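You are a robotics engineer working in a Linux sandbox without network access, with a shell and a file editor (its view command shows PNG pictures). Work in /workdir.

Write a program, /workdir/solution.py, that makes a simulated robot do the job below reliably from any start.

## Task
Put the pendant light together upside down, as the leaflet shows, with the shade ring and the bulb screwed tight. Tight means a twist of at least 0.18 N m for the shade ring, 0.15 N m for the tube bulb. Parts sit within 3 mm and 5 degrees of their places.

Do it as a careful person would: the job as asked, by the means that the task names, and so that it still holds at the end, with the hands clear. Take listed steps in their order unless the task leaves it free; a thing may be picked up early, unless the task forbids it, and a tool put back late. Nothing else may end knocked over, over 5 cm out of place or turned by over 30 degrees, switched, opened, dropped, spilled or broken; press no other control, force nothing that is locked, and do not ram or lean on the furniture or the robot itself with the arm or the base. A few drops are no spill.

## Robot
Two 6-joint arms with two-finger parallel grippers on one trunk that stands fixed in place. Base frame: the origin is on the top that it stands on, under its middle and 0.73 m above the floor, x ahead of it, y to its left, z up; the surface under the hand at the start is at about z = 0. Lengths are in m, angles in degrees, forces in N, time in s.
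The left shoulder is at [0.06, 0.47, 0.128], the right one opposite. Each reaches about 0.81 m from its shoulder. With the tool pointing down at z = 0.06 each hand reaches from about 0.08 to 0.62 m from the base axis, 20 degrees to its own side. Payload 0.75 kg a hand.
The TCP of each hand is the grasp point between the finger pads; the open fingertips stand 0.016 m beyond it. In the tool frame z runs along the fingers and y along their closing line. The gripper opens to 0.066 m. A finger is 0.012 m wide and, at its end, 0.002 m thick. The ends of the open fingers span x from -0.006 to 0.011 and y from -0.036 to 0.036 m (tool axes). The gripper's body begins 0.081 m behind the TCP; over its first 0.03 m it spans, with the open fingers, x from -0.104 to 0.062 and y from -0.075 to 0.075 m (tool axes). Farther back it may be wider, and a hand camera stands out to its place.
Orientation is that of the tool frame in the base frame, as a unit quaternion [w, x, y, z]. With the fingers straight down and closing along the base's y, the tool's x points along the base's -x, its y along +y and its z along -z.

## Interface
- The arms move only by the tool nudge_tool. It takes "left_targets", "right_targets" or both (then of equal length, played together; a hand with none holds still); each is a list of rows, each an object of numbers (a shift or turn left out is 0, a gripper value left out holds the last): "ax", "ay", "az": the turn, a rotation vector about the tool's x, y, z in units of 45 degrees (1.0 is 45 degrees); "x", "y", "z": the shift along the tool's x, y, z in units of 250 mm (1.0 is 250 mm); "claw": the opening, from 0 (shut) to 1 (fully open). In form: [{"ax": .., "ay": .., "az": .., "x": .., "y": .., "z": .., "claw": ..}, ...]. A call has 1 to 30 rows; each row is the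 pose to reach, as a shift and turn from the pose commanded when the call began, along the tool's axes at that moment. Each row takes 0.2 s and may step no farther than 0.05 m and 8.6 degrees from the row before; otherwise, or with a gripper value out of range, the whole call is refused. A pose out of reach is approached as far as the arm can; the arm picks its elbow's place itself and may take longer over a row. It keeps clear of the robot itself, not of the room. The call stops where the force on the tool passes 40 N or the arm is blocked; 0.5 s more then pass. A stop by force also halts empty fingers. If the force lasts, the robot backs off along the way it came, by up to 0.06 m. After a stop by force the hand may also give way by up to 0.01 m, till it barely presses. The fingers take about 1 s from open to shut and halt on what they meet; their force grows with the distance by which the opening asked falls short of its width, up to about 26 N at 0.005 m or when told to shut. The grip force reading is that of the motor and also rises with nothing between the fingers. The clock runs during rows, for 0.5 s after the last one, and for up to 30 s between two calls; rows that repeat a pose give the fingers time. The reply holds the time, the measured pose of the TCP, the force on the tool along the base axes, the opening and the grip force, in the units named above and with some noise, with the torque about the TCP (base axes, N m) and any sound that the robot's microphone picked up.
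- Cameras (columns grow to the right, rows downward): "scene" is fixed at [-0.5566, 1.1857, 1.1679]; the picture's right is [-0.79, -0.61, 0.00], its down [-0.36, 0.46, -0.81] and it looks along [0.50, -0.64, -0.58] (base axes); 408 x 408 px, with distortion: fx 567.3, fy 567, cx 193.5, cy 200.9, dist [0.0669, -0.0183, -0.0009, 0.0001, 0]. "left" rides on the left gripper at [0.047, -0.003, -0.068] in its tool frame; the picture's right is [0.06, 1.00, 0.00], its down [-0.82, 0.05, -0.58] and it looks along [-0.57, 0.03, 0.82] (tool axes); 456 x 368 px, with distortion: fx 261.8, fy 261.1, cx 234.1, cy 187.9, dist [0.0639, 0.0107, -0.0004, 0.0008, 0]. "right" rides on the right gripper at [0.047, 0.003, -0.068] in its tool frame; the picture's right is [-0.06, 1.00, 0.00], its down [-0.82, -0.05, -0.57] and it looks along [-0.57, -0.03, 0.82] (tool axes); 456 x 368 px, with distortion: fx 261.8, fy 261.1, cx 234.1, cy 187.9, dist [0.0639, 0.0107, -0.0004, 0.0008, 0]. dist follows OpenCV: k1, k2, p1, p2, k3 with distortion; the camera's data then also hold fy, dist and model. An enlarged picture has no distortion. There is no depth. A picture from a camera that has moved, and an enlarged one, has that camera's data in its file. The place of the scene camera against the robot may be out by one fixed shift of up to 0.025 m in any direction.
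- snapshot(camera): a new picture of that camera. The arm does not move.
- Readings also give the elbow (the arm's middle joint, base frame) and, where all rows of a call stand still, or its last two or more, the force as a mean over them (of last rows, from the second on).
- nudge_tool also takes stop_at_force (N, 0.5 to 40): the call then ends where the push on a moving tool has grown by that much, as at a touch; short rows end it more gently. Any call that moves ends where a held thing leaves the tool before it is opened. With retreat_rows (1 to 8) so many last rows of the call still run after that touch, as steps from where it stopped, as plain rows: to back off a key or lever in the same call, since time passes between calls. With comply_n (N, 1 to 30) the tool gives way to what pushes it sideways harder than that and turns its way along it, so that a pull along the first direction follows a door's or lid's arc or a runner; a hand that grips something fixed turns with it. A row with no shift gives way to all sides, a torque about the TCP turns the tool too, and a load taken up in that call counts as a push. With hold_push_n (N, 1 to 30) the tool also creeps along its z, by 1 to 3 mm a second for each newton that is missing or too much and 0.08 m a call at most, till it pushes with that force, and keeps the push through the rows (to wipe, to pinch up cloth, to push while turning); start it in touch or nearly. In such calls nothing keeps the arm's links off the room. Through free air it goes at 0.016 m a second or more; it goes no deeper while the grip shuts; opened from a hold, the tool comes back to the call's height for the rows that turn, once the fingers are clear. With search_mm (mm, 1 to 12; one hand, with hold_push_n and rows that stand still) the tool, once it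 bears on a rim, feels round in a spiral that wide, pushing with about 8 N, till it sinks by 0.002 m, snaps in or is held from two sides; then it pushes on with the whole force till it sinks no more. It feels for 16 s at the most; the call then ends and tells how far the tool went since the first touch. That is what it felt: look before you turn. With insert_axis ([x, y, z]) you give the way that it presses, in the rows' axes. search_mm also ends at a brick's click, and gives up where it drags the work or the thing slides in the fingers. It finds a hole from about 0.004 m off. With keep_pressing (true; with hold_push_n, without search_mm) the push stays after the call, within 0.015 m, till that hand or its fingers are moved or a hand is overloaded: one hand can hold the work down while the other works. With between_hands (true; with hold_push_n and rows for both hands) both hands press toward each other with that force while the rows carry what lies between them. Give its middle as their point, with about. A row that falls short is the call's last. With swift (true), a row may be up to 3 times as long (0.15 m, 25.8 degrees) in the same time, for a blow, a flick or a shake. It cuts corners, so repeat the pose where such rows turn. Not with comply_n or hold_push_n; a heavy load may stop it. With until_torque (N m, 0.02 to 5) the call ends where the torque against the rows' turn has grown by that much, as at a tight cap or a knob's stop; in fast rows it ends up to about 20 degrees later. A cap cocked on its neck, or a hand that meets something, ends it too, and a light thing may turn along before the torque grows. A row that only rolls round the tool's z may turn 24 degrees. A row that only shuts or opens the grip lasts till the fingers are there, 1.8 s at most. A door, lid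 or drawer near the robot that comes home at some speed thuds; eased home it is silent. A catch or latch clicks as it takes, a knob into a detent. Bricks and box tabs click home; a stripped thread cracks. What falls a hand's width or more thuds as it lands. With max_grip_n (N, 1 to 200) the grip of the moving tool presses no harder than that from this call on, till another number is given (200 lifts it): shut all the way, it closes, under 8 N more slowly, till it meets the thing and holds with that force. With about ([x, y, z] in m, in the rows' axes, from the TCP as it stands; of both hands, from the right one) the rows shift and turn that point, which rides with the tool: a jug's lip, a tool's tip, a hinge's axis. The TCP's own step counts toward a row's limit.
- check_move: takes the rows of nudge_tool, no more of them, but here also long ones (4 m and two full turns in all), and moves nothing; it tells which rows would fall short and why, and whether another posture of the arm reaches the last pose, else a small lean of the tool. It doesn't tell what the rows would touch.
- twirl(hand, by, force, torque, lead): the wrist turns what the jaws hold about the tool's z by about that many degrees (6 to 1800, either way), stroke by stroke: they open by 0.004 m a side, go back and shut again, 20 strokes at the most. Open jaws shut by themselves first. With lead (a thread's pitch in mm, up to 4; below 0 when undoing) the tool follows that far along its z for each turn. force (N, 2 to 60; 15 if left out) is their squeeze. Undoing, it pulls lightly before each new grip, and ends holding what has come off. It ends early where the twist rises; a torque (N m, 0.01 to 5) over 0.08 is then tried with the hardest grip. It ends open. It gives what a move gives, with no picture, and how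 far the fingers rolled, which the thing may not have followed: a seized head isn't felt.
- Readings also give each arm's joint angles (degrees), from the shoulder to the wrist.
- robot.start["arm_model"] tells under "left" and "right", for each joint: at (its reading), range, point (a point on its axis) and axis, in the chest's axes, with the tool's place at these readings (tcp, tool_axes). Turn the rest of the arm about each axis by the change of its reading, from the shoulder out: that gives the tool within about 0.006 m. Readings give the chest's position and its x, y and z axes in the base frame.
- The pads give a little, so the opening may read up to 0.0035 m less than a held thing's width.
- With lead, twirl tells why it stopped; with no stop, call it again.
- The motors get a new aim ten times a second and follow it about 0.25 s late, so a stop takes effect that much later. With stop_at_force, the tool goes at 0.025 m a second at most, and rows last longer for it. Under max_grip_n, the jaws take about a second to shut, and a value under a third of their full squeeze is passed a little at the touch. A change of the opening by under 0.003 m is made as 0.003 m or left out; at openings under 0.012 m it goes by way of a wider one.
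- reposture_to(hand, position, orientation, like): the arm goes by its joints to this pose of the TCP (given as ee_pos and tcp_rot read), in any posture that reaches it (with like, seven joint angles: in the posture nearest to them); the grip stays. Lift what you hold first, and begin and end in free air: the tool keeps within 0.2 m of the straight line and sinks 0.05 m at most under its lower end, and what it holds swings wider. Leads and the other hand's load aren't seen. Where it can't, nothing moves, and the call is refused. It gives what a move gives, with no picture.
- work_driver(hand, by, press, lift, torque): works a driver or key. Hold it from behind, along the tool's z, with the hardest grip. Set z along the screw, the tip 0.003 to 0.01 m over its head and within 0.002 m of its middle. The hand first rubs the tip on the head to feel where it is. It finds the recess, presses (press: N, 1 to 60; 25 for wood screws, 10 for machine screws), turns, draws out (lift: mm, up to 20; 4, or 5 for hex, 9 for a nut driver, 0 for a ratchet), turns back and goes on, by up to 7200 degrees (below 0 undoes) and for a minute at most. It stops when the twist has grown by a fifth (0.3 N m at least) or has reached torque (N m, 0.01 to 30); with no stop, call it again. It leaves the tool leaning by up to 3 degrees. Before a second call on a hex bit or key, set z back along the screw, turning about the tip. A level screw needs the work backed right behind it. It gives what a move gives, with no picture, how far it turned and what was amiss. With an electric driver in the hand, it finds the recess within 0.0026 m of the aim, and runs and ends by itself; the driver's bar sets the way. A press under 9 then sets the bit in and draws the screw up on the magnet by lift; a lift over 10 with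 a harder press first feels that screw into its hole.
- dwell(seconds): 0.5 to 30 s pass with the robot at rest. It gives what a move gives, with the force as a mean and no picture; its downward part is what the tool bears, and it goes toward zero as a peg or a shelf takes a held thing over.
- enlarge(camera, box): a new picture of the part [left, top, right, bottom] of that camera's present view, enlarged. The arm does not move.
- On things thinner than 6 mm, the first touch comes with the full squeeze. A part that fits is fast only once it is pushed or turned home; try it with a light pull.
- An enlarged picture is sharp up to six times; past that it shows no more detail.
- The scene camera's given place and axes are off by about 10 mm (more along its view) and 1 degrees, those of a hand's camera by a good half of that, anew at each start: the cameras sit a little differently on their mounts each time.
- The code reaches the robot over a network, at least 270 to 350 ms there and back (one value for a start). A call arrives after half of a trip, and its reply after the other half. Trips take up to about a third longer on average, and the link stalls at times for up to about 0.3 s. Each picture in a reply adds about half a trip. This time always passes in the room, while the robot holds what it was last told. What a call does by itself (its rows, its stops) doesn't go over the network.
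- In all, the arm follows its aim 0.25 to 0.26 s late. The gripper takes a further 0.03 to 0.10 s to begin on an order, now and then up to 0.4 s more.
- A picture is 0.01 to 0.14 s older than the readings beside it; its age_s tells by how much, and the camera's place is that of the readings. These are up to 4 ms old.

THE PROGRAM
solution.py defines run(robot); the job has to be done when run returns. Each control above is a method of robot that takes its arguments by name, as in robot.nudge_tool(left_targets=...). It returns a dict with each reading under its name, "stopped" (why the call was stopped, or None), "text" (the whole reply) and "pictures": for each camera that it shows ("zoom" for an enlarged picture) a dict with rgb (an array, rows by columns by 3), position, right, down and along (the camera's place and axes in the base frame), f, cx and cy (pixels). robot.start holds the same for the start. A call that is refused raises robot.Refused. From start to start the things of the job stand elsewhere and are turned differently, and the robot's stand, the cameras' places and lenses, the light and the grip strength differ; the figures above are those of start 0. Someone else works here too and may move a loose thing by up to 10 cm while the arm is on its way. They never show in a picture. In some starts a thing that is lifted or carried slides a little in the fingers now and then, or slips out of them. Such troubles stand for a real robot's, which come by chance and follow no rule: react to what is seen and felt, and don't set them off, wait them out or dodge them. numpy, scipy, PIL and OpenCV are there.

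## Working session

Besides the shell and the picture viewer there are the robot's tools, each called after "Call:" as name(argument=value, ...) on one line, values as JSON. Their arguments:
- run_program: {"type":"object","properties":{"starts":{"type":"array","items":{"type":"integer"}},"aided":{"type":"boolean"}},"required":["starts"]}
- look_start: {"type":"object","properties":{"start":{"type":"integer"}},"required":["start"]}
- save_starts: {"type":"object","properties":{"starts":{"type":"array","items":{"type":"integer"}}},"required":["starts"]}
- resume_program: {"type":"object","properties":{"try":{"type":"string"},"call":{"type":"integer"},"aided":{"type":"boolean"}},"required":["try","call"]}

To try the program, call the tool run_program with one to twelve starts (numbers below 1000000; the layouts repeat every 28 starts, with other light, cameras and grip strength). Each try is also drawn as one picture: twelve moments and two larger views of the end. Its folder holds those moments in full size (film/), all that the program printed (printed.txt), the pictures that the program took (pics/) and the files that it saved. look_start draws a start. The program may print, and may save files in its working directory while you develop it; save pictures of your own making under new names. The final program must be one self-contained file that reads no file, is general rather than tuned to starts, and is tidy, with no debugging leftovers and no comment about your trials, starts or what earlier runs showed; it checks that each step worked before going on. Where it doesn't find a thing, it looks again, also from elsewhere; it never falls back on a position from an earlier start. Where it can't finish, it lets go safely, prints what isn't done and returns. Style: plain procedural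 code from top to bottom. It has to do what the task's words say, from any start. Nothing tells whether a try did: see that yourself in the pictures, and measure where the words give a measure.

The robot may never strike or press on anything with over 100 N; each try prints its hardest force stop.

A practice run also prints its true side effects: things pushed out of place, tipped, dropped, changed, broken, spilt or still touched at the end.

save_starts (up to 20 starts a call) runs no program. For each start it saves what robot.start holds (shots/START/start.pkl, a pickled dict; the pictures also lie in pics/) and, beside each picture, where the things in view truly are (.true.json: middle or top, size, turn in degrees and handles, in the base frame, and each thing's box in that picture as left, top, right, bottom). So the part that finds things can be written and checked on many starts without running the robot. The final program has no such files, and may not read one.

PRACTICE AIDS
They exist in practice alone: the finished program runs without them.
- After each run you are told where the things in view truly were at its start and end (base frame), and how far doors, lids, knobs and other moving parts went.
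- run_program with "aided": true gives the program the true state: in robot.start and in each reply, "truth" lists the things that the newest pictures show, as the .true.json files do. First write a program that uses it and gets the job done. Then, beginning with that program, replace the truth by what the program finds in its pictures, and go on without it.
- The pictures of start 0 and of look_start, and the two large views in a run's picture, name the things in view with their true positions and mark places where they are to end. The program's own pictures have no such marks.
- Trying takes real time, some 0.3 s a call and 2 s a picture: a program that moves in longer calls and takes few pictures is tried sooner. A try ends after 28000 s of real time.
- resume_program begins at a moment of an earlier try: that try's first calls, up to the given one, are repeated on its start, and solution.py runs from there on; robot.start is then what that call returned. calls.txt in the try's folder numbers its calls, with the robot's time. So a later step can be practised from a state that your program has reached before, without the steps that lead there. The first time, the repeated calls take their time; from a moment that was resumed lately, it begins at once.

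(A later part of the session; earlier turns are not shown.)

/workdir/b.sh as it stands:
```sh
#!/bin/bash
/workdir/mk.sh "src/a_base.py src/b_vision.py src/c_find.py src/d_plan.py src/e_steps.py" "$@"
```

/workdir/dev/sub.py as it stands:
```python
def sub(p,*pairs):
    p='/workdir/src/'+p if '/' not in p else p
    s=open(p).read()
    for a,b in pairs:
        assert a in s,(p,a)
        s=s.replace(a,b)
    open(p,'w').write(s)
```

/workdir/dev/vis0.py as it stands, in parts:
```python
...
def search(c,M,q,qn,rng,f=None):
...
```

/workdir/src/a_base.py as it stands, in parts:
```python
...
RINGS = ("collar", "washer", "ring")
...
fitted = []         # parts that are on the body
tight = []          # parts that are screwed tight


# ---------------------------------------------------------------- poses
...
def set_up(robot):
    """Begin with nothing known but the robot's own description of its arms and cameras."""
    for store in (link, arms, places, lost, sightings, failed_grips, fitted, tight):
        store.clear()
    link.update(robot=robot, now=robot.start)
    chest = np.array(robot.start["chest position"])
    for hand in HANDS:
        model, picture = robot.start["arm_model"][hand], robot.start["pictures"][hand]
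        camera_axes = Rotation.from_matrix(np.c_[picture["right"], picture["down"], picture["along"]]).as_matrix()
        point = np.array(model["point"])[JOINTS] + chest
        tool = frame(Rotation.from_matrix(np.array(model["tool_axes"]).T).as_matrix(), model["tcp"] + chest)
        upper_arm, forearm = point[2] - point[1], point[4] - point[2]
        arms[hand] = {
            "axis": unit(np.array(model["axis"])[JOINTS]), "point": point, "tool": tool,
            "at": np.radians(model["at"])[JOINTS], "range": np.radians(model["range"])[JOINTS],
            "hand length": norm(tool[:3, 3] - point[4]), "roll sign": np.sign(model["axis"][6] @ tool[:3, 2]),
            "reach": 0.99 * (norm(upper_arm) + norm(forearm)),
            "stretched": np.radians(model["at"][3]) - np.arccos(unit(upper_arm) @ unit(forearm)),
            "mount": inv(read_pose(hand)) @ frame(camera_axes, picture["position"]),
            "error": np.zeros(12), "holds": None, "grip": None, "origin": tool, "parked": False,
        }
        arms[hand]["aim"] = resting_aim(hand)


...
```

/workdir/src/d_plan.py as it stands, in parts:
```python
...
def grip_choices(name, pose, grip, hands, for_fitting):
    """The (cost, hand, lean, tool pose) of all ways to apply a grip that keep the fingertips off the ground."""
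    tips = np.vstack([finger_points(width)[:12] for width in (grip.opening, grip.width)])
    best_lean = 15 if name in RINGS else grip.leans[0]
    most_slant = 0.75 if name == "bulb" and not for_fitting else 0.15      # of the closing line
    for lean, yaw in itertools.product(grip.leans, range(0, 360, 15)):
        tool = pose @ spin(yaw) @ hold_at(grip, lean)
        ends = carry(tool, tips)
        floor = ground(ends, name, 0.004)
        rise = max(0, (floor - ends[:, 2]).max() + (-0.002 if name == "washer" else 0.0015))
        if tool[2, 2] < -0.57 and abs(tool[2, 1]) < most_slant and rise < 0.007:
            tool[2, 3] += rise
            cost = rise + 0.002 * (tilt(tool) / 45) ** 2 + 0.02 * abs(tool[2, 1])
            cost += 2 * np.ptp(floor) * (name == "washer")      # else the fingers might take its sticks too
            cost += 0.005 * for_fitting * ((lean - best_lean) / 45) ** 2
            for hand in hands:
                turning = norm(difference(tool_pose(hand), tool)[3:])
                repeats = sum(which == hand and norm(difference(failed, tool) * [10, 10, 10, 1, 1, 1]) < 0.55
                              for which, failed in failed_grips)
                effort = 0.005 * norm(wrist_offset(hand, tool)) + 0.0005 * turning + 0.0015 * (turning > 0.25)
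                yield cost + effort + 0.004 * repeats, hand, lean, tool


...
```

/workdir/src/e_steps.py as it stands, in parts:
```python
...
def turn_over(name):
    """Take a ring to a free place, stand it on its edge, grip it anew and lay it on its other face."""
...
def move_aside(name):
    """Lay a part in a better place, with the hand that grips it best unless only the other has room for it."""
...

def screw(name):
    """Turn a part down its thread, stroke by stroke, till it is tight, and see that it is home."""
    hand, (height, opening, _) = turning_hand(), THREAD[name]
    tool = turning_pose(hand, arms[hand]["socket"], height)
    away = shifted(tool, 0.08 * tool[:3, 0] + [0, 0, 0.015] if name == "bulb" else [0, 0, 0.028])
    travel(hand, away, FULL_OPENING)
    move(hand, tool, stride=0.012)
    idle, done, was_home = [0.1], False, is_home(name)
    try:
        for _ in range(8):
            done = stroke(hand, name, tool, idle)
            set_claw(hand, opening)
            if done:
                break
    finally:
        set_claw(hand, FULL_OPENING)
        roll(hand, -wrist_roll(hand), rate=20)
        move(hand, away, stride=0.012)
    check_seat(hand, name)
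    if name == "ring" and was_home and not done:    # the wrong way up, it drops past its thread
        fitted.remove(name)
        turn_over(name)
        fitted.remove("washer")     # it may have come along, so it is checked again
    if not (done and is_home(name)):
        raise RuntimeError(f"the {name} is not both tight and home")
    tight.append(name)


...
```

```bash
cd /workdir; python3 - <<'EOF'
import glob,re,collections
rows=[]
for d in sorted(glob.glob('runs/03[01347]_*')+glob.glob('runs/02[89]_*')):
    L=open(d+'/trace.txt').read().split('\n')
    for i,l in enumerate(L):
        if 'lowered' in l and i+2<len(L) and 'hold ring' in L[i+1] and 'claw' in L[i+2]:
            m=re.search(r'lean (\S+) side \S+ \| \[(.*?)\] t(\d+) true \[(.*?)\] t(\d+)',L[i+1]); F=re.search(r'F \[(.*?)\]',l).group(1).split(',')[2]
            s=re.search(r'z(\S+) true \[(.*?)\] t(\d+)',next(x for x in L[i+2:] if 'SEAT' in x or 'TROUBLE' in x) or '')
            tr=list(map(float,m.group(4).split()))
            rows.append((d[5:],round(float(m.group(1))),int(m.group(3)),int(m.group(5)),round((tr[0]**2+tr[1]**2)**.5,1),tr[2],float(F),s and (float(s.group(1)),s.group(2).split()[2],s.group(3))))
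print(len(rows),collections.Counter(r[2] for r in rows),collections.Counter(15*round(r[1]/15) for r in rows))
for r in rows:
    if r[2]>2 or 2<r[3]<177 or r[4]>2.3 or r[6]>6 or not r[7] or r[7][0]<7.5: print(r)
EOF
```

```text
82 Counter({1: 49, 2: 14, 0: 13, 3: 3, 4: 2, 5: 1}) Counter({15: 45, -15: 17, 0: 12, 30: 8})
('028_start15', 28, 2, 1, 1.0, 149.0, 6.6, (10.4, '148', '0'))
('028_start16', 30, 1, 0, 0.0, 149.0, -0.9, (7.1, '148', '0'))
('028_start17', -5, 2, 0, 0.0, 148.0, 6.5, (9.3, '148', '0'))
('028_start5', 20, 4, 3, 0.0, 149.0, -2.3, (10.5, '148', '0'))
('029_start19', 16, 1, 0, 0.0, 148.0, 6.7, (10.4, '148', '0'))
('029_start20', 14, 1, 0, 0.0, 148.0, 7.0, (9.7, '148', '0'))
('029_start21', -14, 2, 1, 3.2, 149.0, 0.7, (9.3, '148', '0'))
('029_start23', -17, 2, 2, 4.1, 148.0, 4.6, (8.0, '148', '0'))
('029_start9', 19, 3, 0, 0.0, 148.0, 7.7, (9.5, '148', '0'))
('030_start29', 15, 3, 0, 0.0, 148.0, 4.4, (9.0, '148', '0'))
('030_start30', 4, 2, 0, 0.0, 148.0, 6.4, (11.5, '148', '0'))
('030_start31', -18, 1, 2, 1.4, 150.0, 2.9, (6.3, '148', '0'))
('030_start50', -1, 1, 0, 0.0, 148.0, 7.0, (11.8, '148', '0'))
('031_start31', -13, 2, 1, 0.0, 149.0, 3.4, (6.8, '148', '0'))
('031_start44', -18, 3, 4, 3.6, 147.0, 4.4, (9.2, '148', '0'))
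('033_start48', 14, 1, 0, 0.0, 148.0, 0.6, (7.0, '148', '0'))
('033_start55', 19, 1, 0, 1.0, 149.0, 2.4, (7.4, '148', '0'))
('033_start56', 1, 2, 4, 0.0, 150.0, 3.6, (9.1, '148', '0'))
('033_start58', 16, 1, 0, 0.0, 148.0, 9.6, (8.8, '148', '0'))
('033_start60', 35, 4, 1, 0.0, 150.0, 1.9, (11.7, '148', '0'))
('033_start61', 14, 0, 0, 0.0, 148.0, -1.8, (6.7, '148', '0'))
('033_start62', 14, 1, 1, 0.0, 150.0, 0.8, (7.3, '148', '0'))
('034_start46', 30, 1, 179, 2.0, 148.0, 1.1, (2.2, '138', '180'))
('034_start46', 14, 1, 180, 1.0, 149.0, 0.9, (2.1, '138', '180'))
('034_start46', 14, 1, 180, 1.0, 147.0, 0.9, (1.6, '138', '180'))
('034_start46', 14, 1, 180, 0.0, 148.0, 1.6, (-2.2, '134', '180'))
('034_start46', 14, 1, 180, 1.0, 146.0, 0.7, (-2.9, '134', '180'))
('034_start52', 30, 1, 179, 1.4, 150.0, 1.9, (0.1, '138', '180'))
('034_start52', 2, 1, 1, 0.0, 149.0, 6.1, (12.3, '148', '0'))
('037_start70', -13, 0, 0, 0.0, 148.0, 6.1, (9.0, '148', '0'))
('037_start72', -18, 5, 7, 3.2, 147.0, 7.8, (4.0, '144', '13'))
('037_start72', -13, 1, 179, 1.4, 148.0, 6.7, (0.5, '138', '180'))
('037_start72', -13, 1, 0, 2.8, 149.0, 7.1, None)
('037_start73', -13, 0, 0, 0.0, 149.0, 9.5, (9.4, '148', '0'))
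```

```bash
cd /workdir; cat > dev/t20.py <<'EOF'
import glob,re,collections,sys,numpy as np
np.set_printoptions(precision=1,suppress=True)
S=collections.defaultdict(list)
for d in sorted(sum((glob.glob('runs/%s_*'%r) for r in sys.argv[1:]),[])):
    L=open(d+'/trace.txt').read().split('\n')
    for i,l in enumerate(L):
        if ' down ' in l and 'lowered' in L[i-2] and 'hold' in L[i-1]:
            h=re.search(r'hold (\w+).*lean (\S+)',L[i-1]); m=re.search(r'down (\w+) \[(.*?)\] t(\d+) true \[(.*?)\] t(\d+)',l)
            e=np.array(m.group(2).split(),float)-np.array(m.group(4).split(),float)
            S[h.group(1),15*round(float(h.group(2))/15)].append([np.hypot(*e[:2]),e[2],m.group(1)=='True'])
for k in sorted(S):
    a=np.array(S[k]); print(k,len(a),'lateral mean %.1f max %.1f'%(a[:,0].mean(),a[:,0].max()),'n>2.5:',(a[:,0]>2.5).sum(),'z %.1f sd %.1f'%(a[:,1].mean(),a[:,1].std()),'seen %.2f'%a[:,2].mean())
EOF
python3 dev/t20.py 028 029 030 031 033 034 035 036 037; python3 dev/ev.py 3 1.3 037_start72 197 201 210 033_start56 205 031_start44 215 029_start23 215 2>&1 | tail -1
```

```text
('bulb', -60) 14 lateral mean 3.0 max 4.5 n>2.5: 8 z -0.8 sd 1.0 seen 0.00
('bulb', -45) 65 lateral mean 2.4 max 4.2 n>2.5: 31 z -1.6 sd 1.1 seen 0.00
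('collar', -15) 1 lateral mean 1.1 max 1.1 n>2.5: 0 z 0.0 sd 0.0 seen 1.00
('collar', 0) 38 lateral mean 0.9 max 2.4 n>2.5: 0 z 0.4 sd 0.6 seen 1.00
('collar', 15) 50 lateral mean 1.5 max 8.0 n>2.5: 10 z -2.0 sd 4.0 seen 1.00
('collar', 30) 7 lateral mean 0.9 max 2.4 n>2.5: 0 z -3.1 sd 4.1 seen 1.00
('collar', 45) 1 lateral mean 2.6 max 2.6 n>2.5: 1 z -12.7 sd 0.0 seen 1.00
('ring', -15) 17 lateral mean 2.6 max 4.3 n>2.5: 7 z 2.3 sd 0.6 seen 1.00
('ring', 0) 14 lateral mean 1.0 max 1.7 n>2.5: 0 z 1.4 sd 1.1 seen 1.00
('ring', 15) 46 lateral mean 0.9 max 2.0 n>2.5: 0 z 0.5 sd 0.8 seen 0.96
('ring', 30) 10 lateral mean 1.0 max 2.3 n>2.5: 0 z 0.0 sd 0.7 seen 1.00
('shade', 0) 92 lateral mean 1.6 max 4.7 n>2.5: 14 z -1.3 sd 1.0 seen 0.39
('shade', 15) 1 lateral mean 2.3 max 2.3 n>2.5: 0 z -3.9 sd 0.0 seen 1.00
('shade', 30) 1 lateral mean 1.7 max 1.7 n>2.5: 0 z -1.6 sd 0.0 seen 1.00
('washer', 0) 2 lateral mean 0.4 max 0.4 n>2.5: 0 z -0.2 sd 0.3 seen 1.00
('washer', 15) 49 lateral mean 0.7 max 2.2 n>2.5: 0 z -0.8 sd 0.5 seen 1.00
('washer', 30) 34 lateral mean 0.5 max 1.5 n>2.5: 0 z -0.7 sd 0.4 seen 1.00
```

View /workdir/pics/m.png

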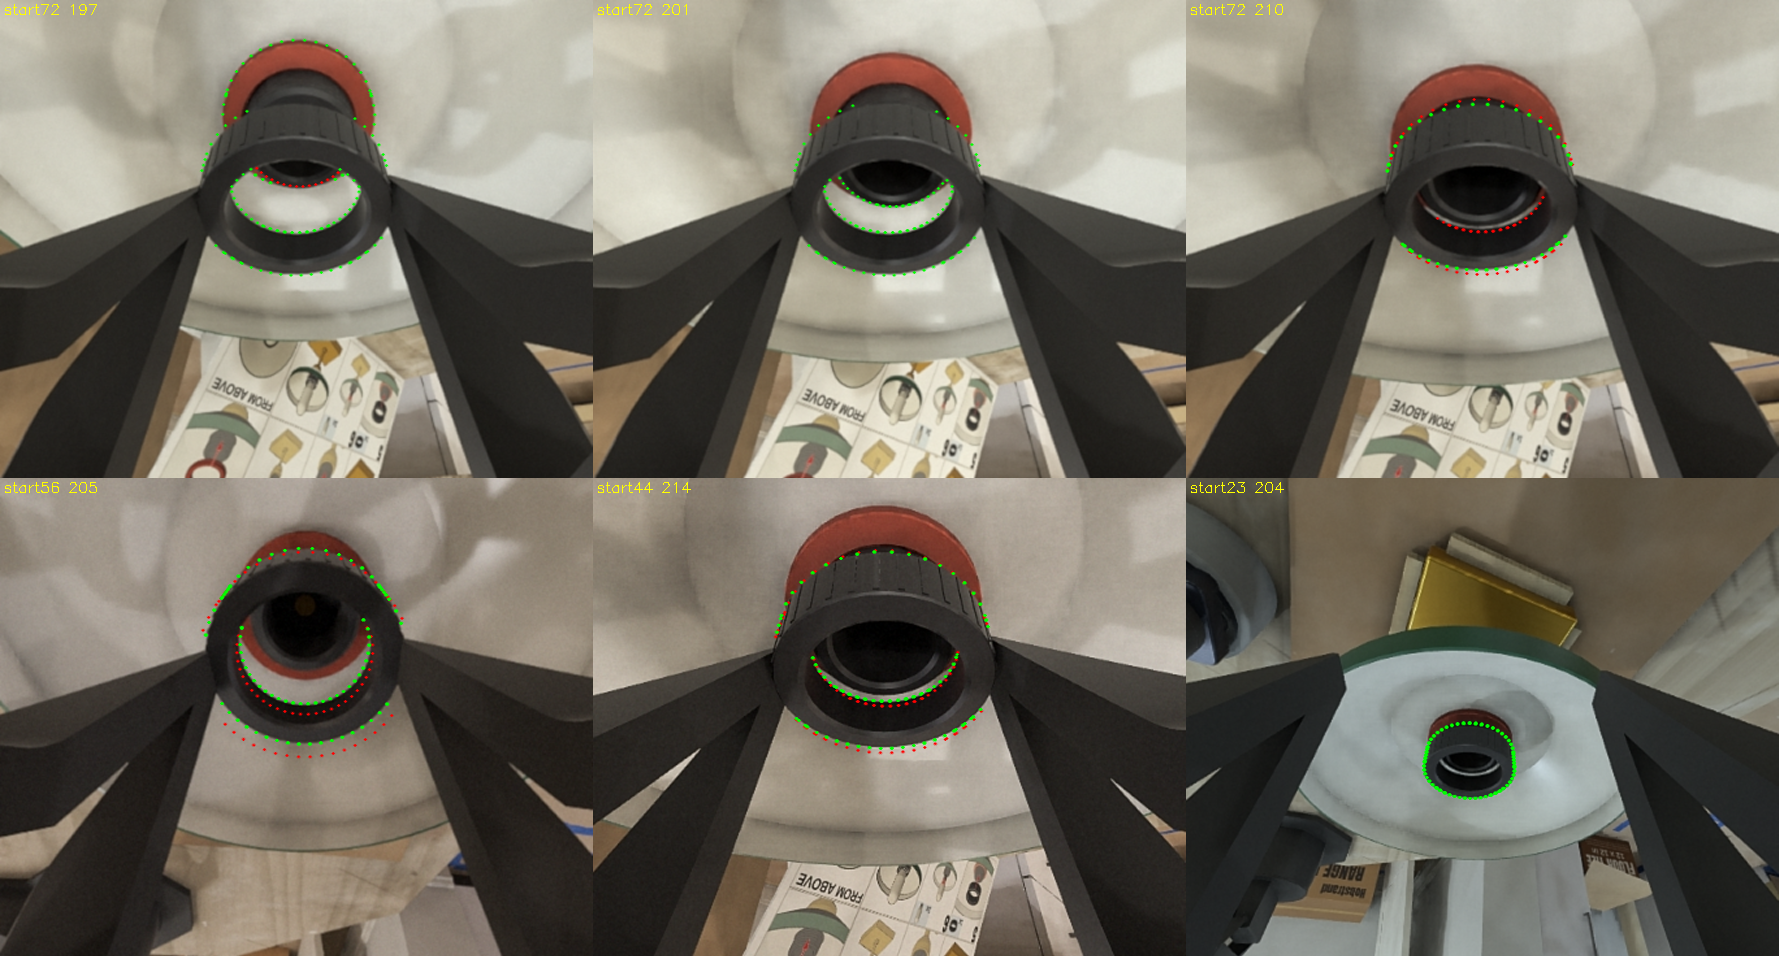

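```bash
cd /workdir; python3 - <<'EOF'
import glob,re,numpy as np
for d in sorted(sum((glob.glob('runs/%s_*'%r) for r in '028 029 030 031 033 034 035 036 037'.split()),[])):
    L=open(d+'/trace.txt').read().split('\n')
    for i,l in enumerate(L):
        if ' down ' in l and 'lowered' in L[i-2] and 'hold collar' in L[i-1]:
            m=re.search(r'down (\w+) \[(.*?)\] t(\d+) true \[(.*?)\] t(\d+)',l)
            e=np.array(m.group(2).split(),float)-np.array(m.group(4).split(),float)
            if abs(e[2])>4 or np.hypot(*e[:2])>2.5: print(d[5:],l[:70],'||',L[i-3][9:70],'||',L[i+1][9:80])
EOF
```

```text
028_start13 102  200   down True [  0.6   0.9 156.9] t3 true [  3   2 159] t0 ||   down True [  0.1   2.1 170.8] t0 true [  2   3 172] t0 ||   lowered [  0.1   0.8 137.3] t1 true [  1   1 141] t20 F [-1.0, -2.8, 
028_start13 119  221   down True [  0.   -1.1 157.3] t1 true [  5   3 166] t16 ||   down True [ -1.9   0.9 162. ] t0 true [  3   5 168] t17 ||   lowered [ -1.1  -1.1 135.3] t0 true [  4   3 144] t15 F [-0.6, -3.3, 
028_start13 141  246   down True [ -1.3  -0.7 142.8] t1 true [  4   2 159] t16 ||   down True [ -1.1  -1.2 165.7] t1 true [  3   1 172] t16 ||   lowered [ -0.9   1.9 123.2] t1 true [  4   5 142] t30 F [-2.5, -4.1, 
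028_start13 298  536   down True [ -1.1  -0.6 144.3] t2 true [  1   1 157] t2 ||   down True [ -2.4  -2.2 172.1] t1 true [ -1  -1 173] t3 ||   lowered [ -1.   -1.6 119.6] t2 true [ -1   0 132] t9 F [0.4, -0.2, 0.
028_start14  60  111   down True [  0.8   0.7 156.9] t2 true [ -2   0 157] t1 ||   down True [  1.2   3.  174.1] t1 true [ -1   3 174] t1 ||   lowered [  1.5  -1.4 119.1] t2 true [ -1  -1 119] t2 F [0.4, 0.9, -1.
028_start17  91  166   down True [ -0.   -0.8 158.2] t3 true [  3  -3 162] t1 ||   down True [ -0.4   2.4 167. ] t2 true [  3   1 172] t1 ||   lowered [  3.8  -2.3 142.4] t5 true [  6  -4 147] t5 F [-1.0, -3.3, 4
028_start5  67  123   down True [  1.   -0.3 147. ] t0 true [ -1   1 160] t1 ||   down True [ -0.    0.5 170. ] t0 true [ -1   1 170] t1 ||   lowered [  1.4  -0.6 119.8] t1 true [  0   0 133] t6 F [-2.3, -1.7, 2
028_start7  84  145   down True [ -1.3   0.9 150.9] t1 true [  4  -1 158] t13 ||   down True [ -1.9   0.4 166.9] t0 true [  2  -1 171] t13 ||   lowered [ -1.4   0.9 137. ] t2 true [  3  -2 144] t13 F [-1.8, -3.7, 
028_start7 106  175   down True [ -1.    0.3 158.7] t1 true [  6  -2 169] t13 ||   down True [ -1.5  -0.2 164.4] t1 true [  4  -3 173] t14 ||   lowered [  0.6   0.7 131. ] t3 true [  7  -3 143] t25 F [0.5, -0.1, 7
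028_start7 134  213   down True [  0.2   0.7 155.6] t1 true [  8  -1 166] t29 ||   down True [  2.4  -0.7 165.7] t0 true [ 10  -2 176] t28 ||   lowered [  0.2   1.  131.5] t1 true [  8  -1 142] t30 F [-1.0, -2.3, 
028_start8  98  193   down True [  0.    1.  144.2] t1 true [  1  -3 163] t1 ||   down True [  1.4   1.2 163.6] t1 true [  2  -1 167] t0 ||   lowered [  2.   -2.4 129.5] t3 true [  3  -5 147] t5 F [1.7, -4.1, 9.
028_start8 119  228   down True [  1.   -0.4 161.8] t6 true [  3  -4 166] t6 ||   down True [ -1.2  -2.1 164.8] t1 true [  2  -6 172] t6 ||   lowered [ -1.6   2.1 123.4] t6 true [  0  -1 128] t6 F [-0.1, 0.7, 0.
```

```bash
cd /workdir; cat > /tmp/e.py <<'EOF'
exec(open('dev/sub.py').read())
sub('a_base.py',
('''tight = []          # parts that are screwed tight
''','''tight = []          # parts that are screwed tight
refits = []         # one entry for each time that a part was taken off the body again
'''),
('failed_grips, fitted, tight):','failed_grips, fitted, tight, refits):'))
sub('d_plan.py',
('''            cost += 0.005 * for_fitting * ((lean - best_lean) / 45) ** 2
''','''            cost += 0.005 * for_fitting * ((lean - best_lean) / 45) ** 2
            cost += 0.008 * for_fitting * (name in RINGS and lean < 0)      # the camera would see the socket aslant
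'''))
sub('e_steps.py',
('''    if name == "ring" and was_home and not done:    # the wrong way up, it drops past its thread
        fitted.remove(name)
        turn_over(name)
        fitted.remove("washer")     # it may have come along, so it is checked again
''','''    if name == "ring" and was_home and not done:
        take_off(name)
'''),
('''def screw(name):
''','''def take_off(name):
    """Lay aside a ring that has dropped past its thread: it went on askew or, if it does so again, wrong way up."""
    fitted.remove(name)
    refits.append(name)
    if len(refits) % 2:
        move_aside(name)
    else:
        turn_over(name)
    fitted.remove("washer")     # it may have come along, so it is checked again


def screw(name):
'''))
EOF
python3 /tmp/e.py; awk 'length>120{print FILENAME": "FNR": "$0}' src/*.py; ./b.sh
```

```text
(no output)
```

Call:
run_program(starts=[72,77,78,79,80,81,82,83,84,85,86,87], aided=true)

```text
start 72: the program ran to its end; ended at 718 s after 347 calls; force stops 0; side effects: none; picture: runs/038_start72/film.png
truly, at the start (base frame, m): brass collar middle [0.262, -0.318, 0.018], turned 65.0 degrees; enamel shade middle [0.296, 0.196, 0.034], turned 132.0 degrees; fibre washer middle [0.375, -0.15, 0.022], turned -90.0 degrees; shade ring middle [0.211, -0.04, 0.019], turned 93.0 degrees; tube bulb middle [0.342, -0.342, 0.022], turned -3.0 degrees; leaflet middle [0.568, 0.37, 0.133], turned -90.0 degrees; pendant body middle [0.315, -0.01, 0.077], turned -90.0 degrees; light kit board middle [0.315, -0.01, 0.017], turned -90.0 degrees
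truly, at the end (base frame, m): enamel shade middle [0.315, -0.009, 0.145], turned 111.0 degrees; fibre washer middle [0.315, -0.01, 0.129], turned -139.0 degrees; shade ring middle [0.315, -0.01, 0.138], turned -166.0 degrees; tube bulb middle [0.315, -0.01, 0.176], turned -155.0 degrees; leaflet middle [0.568, 0.37, 0.133], turned -90.0 degrees
The pendant light is together.

start 77: the program ran to its end; ended at 744 s after 370 calls; force stops 0; side effects: none; picture: runs/038_start77/film.png
truly, at the start (base frame, m): brass collar middle [0.299, -0.092, 0.018], turned -175.0 degrees; enamel shade middle [0.328, 0.246, 0.034], turned -112.0 degrees; fibre washer middle [0.375, -0.1, 0.022], turned -90.0 degrees; shade ring middle [0.172, -0.149, 0.019], turned 119.0 degrees; tube bulb middle [0.141, -0.103, 0.025], turned -93.0 degrees; pendant body middle [0.315, 0.04, 0.077], turned -90.0 degrees; light kit board middle [0.315, 0.04, 0.017], turned -90.0 degrees; leaflet middle [0.568, 0.42, 0.133], turned -90.0 degrees
truly, at the end (base frame, m): enamel shade middle [0.315, 0.038, 0.145], turned -144.0 degrees; fibre washer middle [0.315, 0.039, 0.129], turned 153.0 degrees; shade ring middle [0.315, 0.04, 0.138], turned 49.0 degrees; tube bulb middle [0.315, 0.04, 0.176], turned 124.0 degrees; leaflet middle [0.568, 0.42, 0.133], turned -90.0 degrees
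The pendant light is together.

start 78: the program ran to its end; ended at 706 s after 358 calls; force stops 0; side effects: none; picture: runs/038_start78/film.png
truly, at the start (base frame, m): brass collar middle [0.395, -0.314, 0.018], turned -83.0 degrees; enamel shade middle [0.185, 0.246, 0.034], turned 86.0 degrees; fibre washer middle [0.325, -0.15, 0.022], turned -90.0 degrees; shade ring middle [0.111, -0.181, 0.018], turned -77.0 degrees; tube bulb middle [0.3, -0.303, 0.034], turned 144.0 degrees; pendant body middle [0.265, -0.01, 0.077], turned -90.0 degrees; light kit board middle [0.265, -0.01, 0.017], turned -90.0 degrees
truly, at the end (base frame, m): enamel shade middle [0.264, -0.009, 0.145], turned 58.0 degrees; fibre washer middle [0.265, -0.01, 0.129], turned 93.0 degrees; shade ring middle [0.265, -0.01, 0.138], turned -121.0 degrees; tube bulb middle [0.265, -0.01, 0.176], turned 123.0 degrees; leaflet middle [0.518, 0.37, 0.133], turned -90.0 degrees
The pendant light is together.

start 79: the program ran to its end; ended at 786 s after 373 calls; force stops 0; side effects: none; picture: runs/038_start79/film.png
truly, at the start (base frame, m): brass collar middle [0.342, -0.214, 0.018], turned -92.0 degrees; enamel shade middle [0.238, 0.222, 0.034], turned -179.0 degrees; fibre washer middle [0.275, -0.1, 0.022], turned -90.0 degrees; shade ring middle [0.223, -0.276, 0.017], turned -115.0 degrees; tube bulb middle [0.206, -0.143, 0.034], turned 170.0 degrees; pendant body middle [0.215, 0.04, 0.077], turned -90.0 degrees; light kit board middle [0.215, 0.04, 0.017], turned -90.0 degrees; leaflet middle [0.468, 0.42, 0.133], turned -90.0 degrees
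truly, at the end (base frame, m): enamel shade middle [0.216, 0.04, 0.145], turned 60.0 degrees; fibre washer middle [0.214, 0.04, 0.129], turned -126.0 degrees; shade ring middle [0.215, 0.04, 0.138], turned 7.0 degrees; tube bulb middle [0.215, 0.04, 0.176], turned -171.0 degrees; leaflet middle [0.468, 0.42, 0.133], turned -90.0 degrees
Trouble: the shade has slipped out of the fingers.
Trouble: the shade has slipped out of the fingers.
The pendant light is together.

start 80: the program ran to its end; ended at 846 s after 434 calls; force stops 0; side effects: none; picture: runs/038_start80/film.png
truly, at the start (base frame, m): brass collar middle [0.145, -0.03, 0.018], turned 98.0 degrees; enamel shade middle [0.28, 0.246, 0.034], turned -24.0 degrees; fibre washer middle [0.325, -0.15, 0.022], turned -90.0 degrees; shade ring middle [0.249, -0.178, 0.019], turned -160.0 degrees; tube bulb middle [0.402, -0.169, 0.034], turned 128.0 degrees; pendant body middle [0.265, -0.01, 0.077], turned -90.0 degrees; light kit board middle [0.265, -0.01, 0.017], turned -90.0 degrees; leaflet middle [0.518, 0.37, 0.133], turned -90.0 degrees
truly, at the end (base frame, m): enamel shade middle [0.265, -0.01, 0.145], turned -48.0 degrees; fibre washer middle [0.264, -0.011, 0.129], turned -127.0 degrees; shade ring middle [0.265, -0.01, 0.138], turned 121.0 degrees; tube bulb middle [0.265, -0.01, 0.176], turned -155.0 degrees; leaflet middle [0.518, 0.37, 0.133], turned -90.0 degrees
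Trouble: the ring doesn't sit well.
The pendant light is together.

start 81: the program ran to its end; ended at 687 s after 344 calls; force stops 0; side effects: none; picture: runs/038_start81/film.png
truly, at the start (base frame, m): brass collar middle [0.453, -0.17, 0.018], turned -85.0 degrees; enamel shade middle [0.337, 0.254, 0.034], turned 175.0 degrees; fibre washer middle [0.375, -0.1, 0.022], turned -90.0 degrees; shade ring middle [0.196, -0.096, 0.019], turned -65.0 degrees; tube bulb middle [0.408, -0.3, 0.023], turned -28.0 degrees; pendant body middle [0.315, 0.04, 0.077], turned -90.0 degrees; light kit board middle [0.315, 0.04, 0.017], turned -90.0 degrees; leaflet middle [0.57, 0.424, 0.133], turned -91.0 degrees
truly, at the end (base frame, m): enamel shade middle [0.316, 0.04, 0.145], turned 133.0 degrees; fibre washer middle [0.316, 0.04, 0.129], turned 153.0 degrees; shade ring middle [0.315, 0.04, 0.138], turned -148.0 degrees; tube bulb middle [0.315, 0.04, 0.176], turned -155.0 degrees; leaflet middle [0.57, 0.424, 0.133], turned -91.0 degrees
The pendant light is together.

start 82: the program ran to its end; ended at 749 s after 355 calls; force stops 0; side effects: none; picture: runs/038_start82/film.png
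truly, at the start (base frame, m): brass collar middle [0.472, -0.106, 0.016], turned 74.0 degrees; enamel shade middle [0.254, 0.24, 0.034], turned -70.0 degrees; fibre washer middle [0.375, -0.1, 0.022], turned -90.0 degrees; shade ring middle [0.453, -0.211, 0.019], turned -25.0 degrees; tube bulb middle [0.172, -0.071, 0.034], turned 16.0 degrees; pendant body middle [0.315, 0.04, 0.077], turned -90.0 degrees; light kit board middle [0.315, 0.04, 0.017], turned -90.0 degrees; leaflet middle [0.568, 0.42, 0.133], turned -90.0 degrees
truly, at the end (base frame, m): enamel shade middle [0.313, 0.039, 0.145], turned -90.0 degrees; fibre washer middle [0.314, 0.04, 0.129], turned 151.0 degrees; shade ring middle [0.315, 0.04, 0.138], turned -114.0 degrees; tube bulb middle [0.315, 0.04, 0.176], turned -108.0 degrees; leaflet middle [0.568, 0.42, 0.133], turned -90.0 degrees
The pendant light is together.

start 83: the program ran to its end; ended at 775 s after 374 calls; force stops 0; side effects: none; picture: runs/038_start83/film.png
truly, at the start (base frame, m): brass collar middle [0.181, -0.009, 0.018], turned -39.0 degrees; enamel shade middle [0.254, 0.25, 0.034], turned 77.0 degrees; fibre washer middle [0.375, -0.1, 0.022], turned -90.0 degrees; shade ring middle [0.277, -0.296, 0.013], turned -94.0 degrees; tube bulb middle [0.235, -0.086, 0.034], turned 158.0 degrees; pendant body middle [0.315, 0.04, 0.077], turned -90.0 degrees; light kit board middle [0.315, 0.04, 0.017], turned -90.0 degrees; leaflet middle [0.568, 0.42, 0.133], turned -90.0 degrees
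truly, at the end (base frame, m): enamel shade middle [0.316, 0.041, 0.145], turned 71.0 degrees; fibre washer middle [0.314, 0.04, 0.129], turned -175.0 degrees; shade ring middle [0.315, 0.041, 0.138], turned 158.0 degrees; tube bulb middle [0.315, 0.041, 0.176], turned 146.0 degrees; leaflet middle [0.568, 0.42, 0.133], turned -90.0 degrees
Trouble: the collar is not seen in the fingers.
Clearing the left hand: the collar has slipped out of the fingers.
The pendant light is together.

start 84: the program ran to its end; ended at 755 s after 377 calls; force stops 0; side effects: none; picture: runs/038_start84/film.png
truly, at the start (base frame, m): brass collar middle [0.272, -0.264, 0.018], turned 95.0 degrees; enamel shade middle [0.287, 0.24, 0.034], turned 14.0 degrees; fibre washer middle [0.325, -0.15, 0.022], turned -90.0 degrees; shade ring middle [0.414, -0.275, 0.019], turned 67.0 degrees; tube bulb middle [0.408, -0.18, 0.034], turned 105.0 degrees; leaflet middle [0.518, 0.37, 0.133], turned -90.0 degrees; pendant body middle [0.265, -0.01, 0.077], turned -90.0 degrees; light kit board middle [0.265, -0.01, 0.017], turned -90.0 degrees
truly, at the end (base frame, m): enamel shade middle [0.265, -0.01, 0.145], turned -23.0 degrees; fibre washer middle [0.265, -0.011, 0.129], turned -136.0 degrees; shade ring middle [0.265, -0.01, 0.138], turned -158.0 degrees; tube bulb middle [0.265, -0.01, 0.176], turned -154.0 degrees; leaflet middle [0.518, 0.37, 0.133], turned -90.0 degrees
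Trouble: the shade is not seen in the fingers.
Clearing the left hand: the shade has slipped out of the fingers.
The pendant light is together.

start 85: the program ran to its end; ended at 773 s after 381 calls; force stops 0; side effects: none; picture: runs/038_start85/film.png
truly, at the start (base frame, m): brass collar middle [0.332, 0.105, 0.018], turned -171.0 degrees; enamel shade middle [0.3, 0.28, 0.034], turned 66.0 degrees; fibre washer middle [0.375, -0.15, 0.022], turned -90.0 degrees; shade ring middle [0.281, -0.312, 0.019], turned -34.0 degrees; tube bulb middle [0.444, -0.3, 0.033], turned -31.0 degrees; pendant body middle [0.315, -0.01, 0.077], turned -90.0 degrees; light kit board middle [0.315, -0.01, 0.017], turned -90.0 degrees; leaflet middle [0.568, 0.37, 0.133], turned -90.0 degrees
truly, at the end (base frame, m): enamel shade middle [0.314, -0.01, 0.145], turned 63.0 degrees; fibre washer middle [0.315, -0.01, 0.129], turned -138.0 degrees; shade ring middle [0.315, -0.01, 0.138], turned -139.0 degrees; tube bulb middle [0.315, -0.01, 0.176], turned 155.0 degrees; leaflet middle [0.568, 0.37, 0.133], turned -90.0 degrees
Trouble: the ring doesn't sit well.
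Trouble: the ring doesn't sit well.
The pendant light is together.

start 86: the program ran to its end; ended at 699 s after 344 calls; force stops 0; side effects: none; picture: runs/038_start86/film.png
truly, at the start (base frame, m): brass collar middle [0.189, -0.159, 0.018], turned -102.0 degrees; enamel shade middle [0.292, 0.27, 0.034], turned -109.0 degrees; fibre washer middle [0.375, -0.15, 0.022], turned -90.0 degrees; shade ring middle [0.297, -0.285, 0.019], turned -103.0 degrees; tube bulb middle [0.178, -0.066, 0.034], turned 136.0 degrees; pendant body middle [0.315, -0.01, 0.077], turned -90.0 degrees; light kit board middle [0.315, -0.01, 0.017], turned -90.0 degrees; leaflet middle [0.568, 0.37, 0.133], turned -90.0 degrees
truly, at the end (base frame, m): enamel shade middle [0.314, -0.011, 0.145], turned -113.0 degrees; fibre washer middle [0.315, -0.011, 0.129], turned -136.0 degrees; shade ring middle [0.315, -0.01, 0.138], turned 163.0 degrees; tube bulb middle [0.315, -0.01, 0.176], turned 122.0 degrees; leaflet middle [0.568, 0.37, 0.133], turned -90.0 degrees
The pendant light is together.

start 87: the program ran to its end; ended at 718 s after 357 calls; force stops 0; side effects: none; picture: runs/038_start87/film.png
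truly, at the start (base frame, m): brass collar middle [0.15, -0.01, 0.018], turned -70.0 degrees; enamel shade middle [0.26, 0.34, 0.034], turned -26.0 degrees; fibre washer middle [0.325, -0.1, 0.022], turned -90.0 degrees; shade ring middle [0.122, -0.145, 0.019], turned 126.0 degrees; tube bulb middle [0.215, -0.228, 0.034], turned 118.0 degrees; pendant body middle [0.265, 0.04, 0.077], turned -90.0 degrees; light kit board middle [0.265, 0.04, 0.017], turned -90.0 degrees; leaflet middle [0.518, 0.42, 0.133], turned -90.0 degrees
truly, at the end (base frame, m): enamel shade middle [0.263, 0.04, 0.145], turned -62.0 degrees; fibre washer middle [0.265, 0.04, 0.129], turned -137.0 degrees; shade ring middle [0.265, 0.04, 0.138], turned 20.0 degrees; tube bulb middle [0.265, 0.04, 0.176], turned 149.0 degrees; leaflet middle [0.518, 0.42, 0.133], turned -90.0 degrees
The pendant light is together.
```

```bash
cd /workdir; for s in 80 85; do grep -B7 -A7 "sit well" runs/038_start$s/trace.txt | cut -c1-160; echo; done; for s in 83 84; do grep -B3 -A4 "not seen in" runs/038_start$s/trace.txt | cut -c1-160; done
```

```text
249  412   down True [  1.1   0.5 171.6] t0 true [  1   1 172] t1
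254  419   lowered [  0.3  -0.  157.1] t1 true [  0   0 157] t1 F [-0.6, 1.4, 0.6]
255  419   hold ring s98 n77 [ 1.3 -0.  18.2] lean 15.2 side 0.1 | [  0.3  -0.  157.1] t1 true [  0   0 157] t1
255  419   down True [  0.6  -0.2 157.8] t1 true [  0   0 157] t1
259  424   lowered [  0.1  -0.2 148.9] t1 true [  0   0 148] t0 F [2.7, 3.6, 6.8]
260  424   hold ring s98 n55 [ 1.3 -0.  18.2] lean 15.2 side 0.1 | [  0.1  -0.2 148.9] t1 true [  0   0 148] t0
261  426   claw right 0.066 w 0.066 tcp [  3.6  -5.4 158.9] true [  0   0 148] t0
265  433 TROUBLE s93 n81 RuntimeError: the ring doesn't sit well ['fit_part', 'check_seat']
266  434   claw right 0.07200000000000001 w 0.066 tcp [ -45.2 -100.7  216.6] true [  0   0 148] t0
269  442 SEAT ring s92 n65 z+7.5 true [  0   0 148] t0
277  454   claw right 0 w 0.0505 tcp [  0.4  -0.9 154.6] true [  0   0 149] t0
282  476   claw right 0.063 w 0.0627 tcp [ -0.2  -1.1 152.3] true [  0   0 146] t0
285  483   claw right 0 w 0.0521 tcp [ -0.4  -0.9 152.1] true [  0   0 146] t0
290  505   claw right 0.063 w 0.0634 tcp [ -0.3  -1.8 150.7] true [  0   0 144] t0
293  512   claw right 0 w 0.0508 tcp [ -0.   -0.2 154.4] true [  0   0 144] t0

201  359   down True [  0.2  -0.4 173.9] t0 true [  1  -1 174] t1
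205  364   lowered [ -0.2  -0.4 160.6] t0 true [  0   0 161] t1 F [3.3, 5.3, 1.9]
206  364   hold ring s88 n68 [ 1.6 -0.  18.9] lean 15.4 side -0.4 | [ -0.2  -0.4 160.6] t0 true [  0   0 161] t1
206  364   down True [ -0.6  -0.4 161. ] t0 true [  0   0 161] t1
211  370   lowered [ -0.4   0.1 148.9] t1 true [  0   0 148] t0 F [2.8, 5.0, 3.4]
212  370   hold ring s93 n57 [ 1.6 -0.  18.9] lean 15.4 side -0.4 | [ -0.4   0.1 148.9] t1 true [  0   0 148] t0
213  372   claw right 0.066 w 0.0659 tcp [ -6.1  -3.3 159.7] true [  0   0 148] t0
217  380 TROUBLE s94 n85 RuntimeError: the ring doesn't sit well ['fit_part', 'check_seat']
218  381   claw right 0.0719 w 0.0659 tcp [-54.4 -96.2 217.4] true [  0   0 148] t0
221  389 TROUBLE s93 n84 RuntimeError: the ring doesn't sit well ['fit_part', 'check_seat']
222  390   claw right 0.0719 w 0.0659 tcp [-54.3 -93.7 217.7] true [  0   0 148] t0
225  398 SEAT ring s88 n60 z+7.2 true [  0   0 148] t0
231  409   claw right 0 w 0.0522 tcp [ -1.3   0.1 153.5] true [  0   0 149] t0
236  431   claw right 0.063 w 0.0633 tcp [ -0.6  -0.5 150.7] true [  0   0 146] t0
239  438   claw right 0 w 0.0505 tcp [ -0.8  -0.7 152.6] true [  0   0 146] t0
244  460   claw right 0.063 w 0.0625 tcp [ -0.5  -0.5 150.3] true [  0   0 144] t0
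247  467   claw right 0 w 0.0522 tcp [ -0.8  -0.3 153.1] true [  0   0 144] t0

 42   91   again collar s86 n91 [-132.5  -48.9   17.9] t0 true [-134  -49   18] t0
 45   97   claw left 0 w 0.051 tcp [-130.7  -50.1   27.7] true [-133  -48   18] t0
 48  101   hold collar none [ 3.4 -0.8 17.3] lean -0.2 side 0.1 | [-134.   -49.    79.3] t0 true [-134  -49   18] t0
 48  101 TROUBLE none RuntimeError: the collar is not seen in the fingers ['fit_part', 'transfer', 'pick_up']
 49  101 STOP stopped in row 1 (left hand): the held thing left the tool; the commanded pose is now the measured one
 50  105   claw left 0.026 w 0.026 tcp [-132.2  -51.2   96.2] true [-134  -49   18] t0
 54  115 sought collar [-133.2  -48.4   16.7] t0 true [-134  -49   18] t0
 57  126 socket left s90 n69 [ 0.6 -0.1  1. ]
106  201   again shade s100 n64 [ 24.  250.2  35.6] t0 true [ 22 250  34] t0
109  206   claw left 0 w 0.0024 tcp [ 27.1 344.1  59.1] true [ 18 252  34] t0
112  210   hold shade none [  2.7 -94.   47.5] lean -0.1 side -0.1 | [ 26.4 249.5  93.5] t0 true [ 21 266  54] t23
112  210 TROUBLE none RuntimeError: the shade is not seen in the fingers ['fit_part', 'transfer', 'pick_up']
113  210 STOP stopped in row 3 (left hand): the held thing left the tool; the commanded pose is now the measured one
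114  214   claw left 0.026 w 0.0259 tcp [ 29.2 342.9 174.5] true [ 22 295  34] t0
118  221 sought shade [ 21.6 294.8  32.6] t0 true [ 22 295  34] t0
120  226 socket left s73 n46 [-0.4  0.9  2.5]
```

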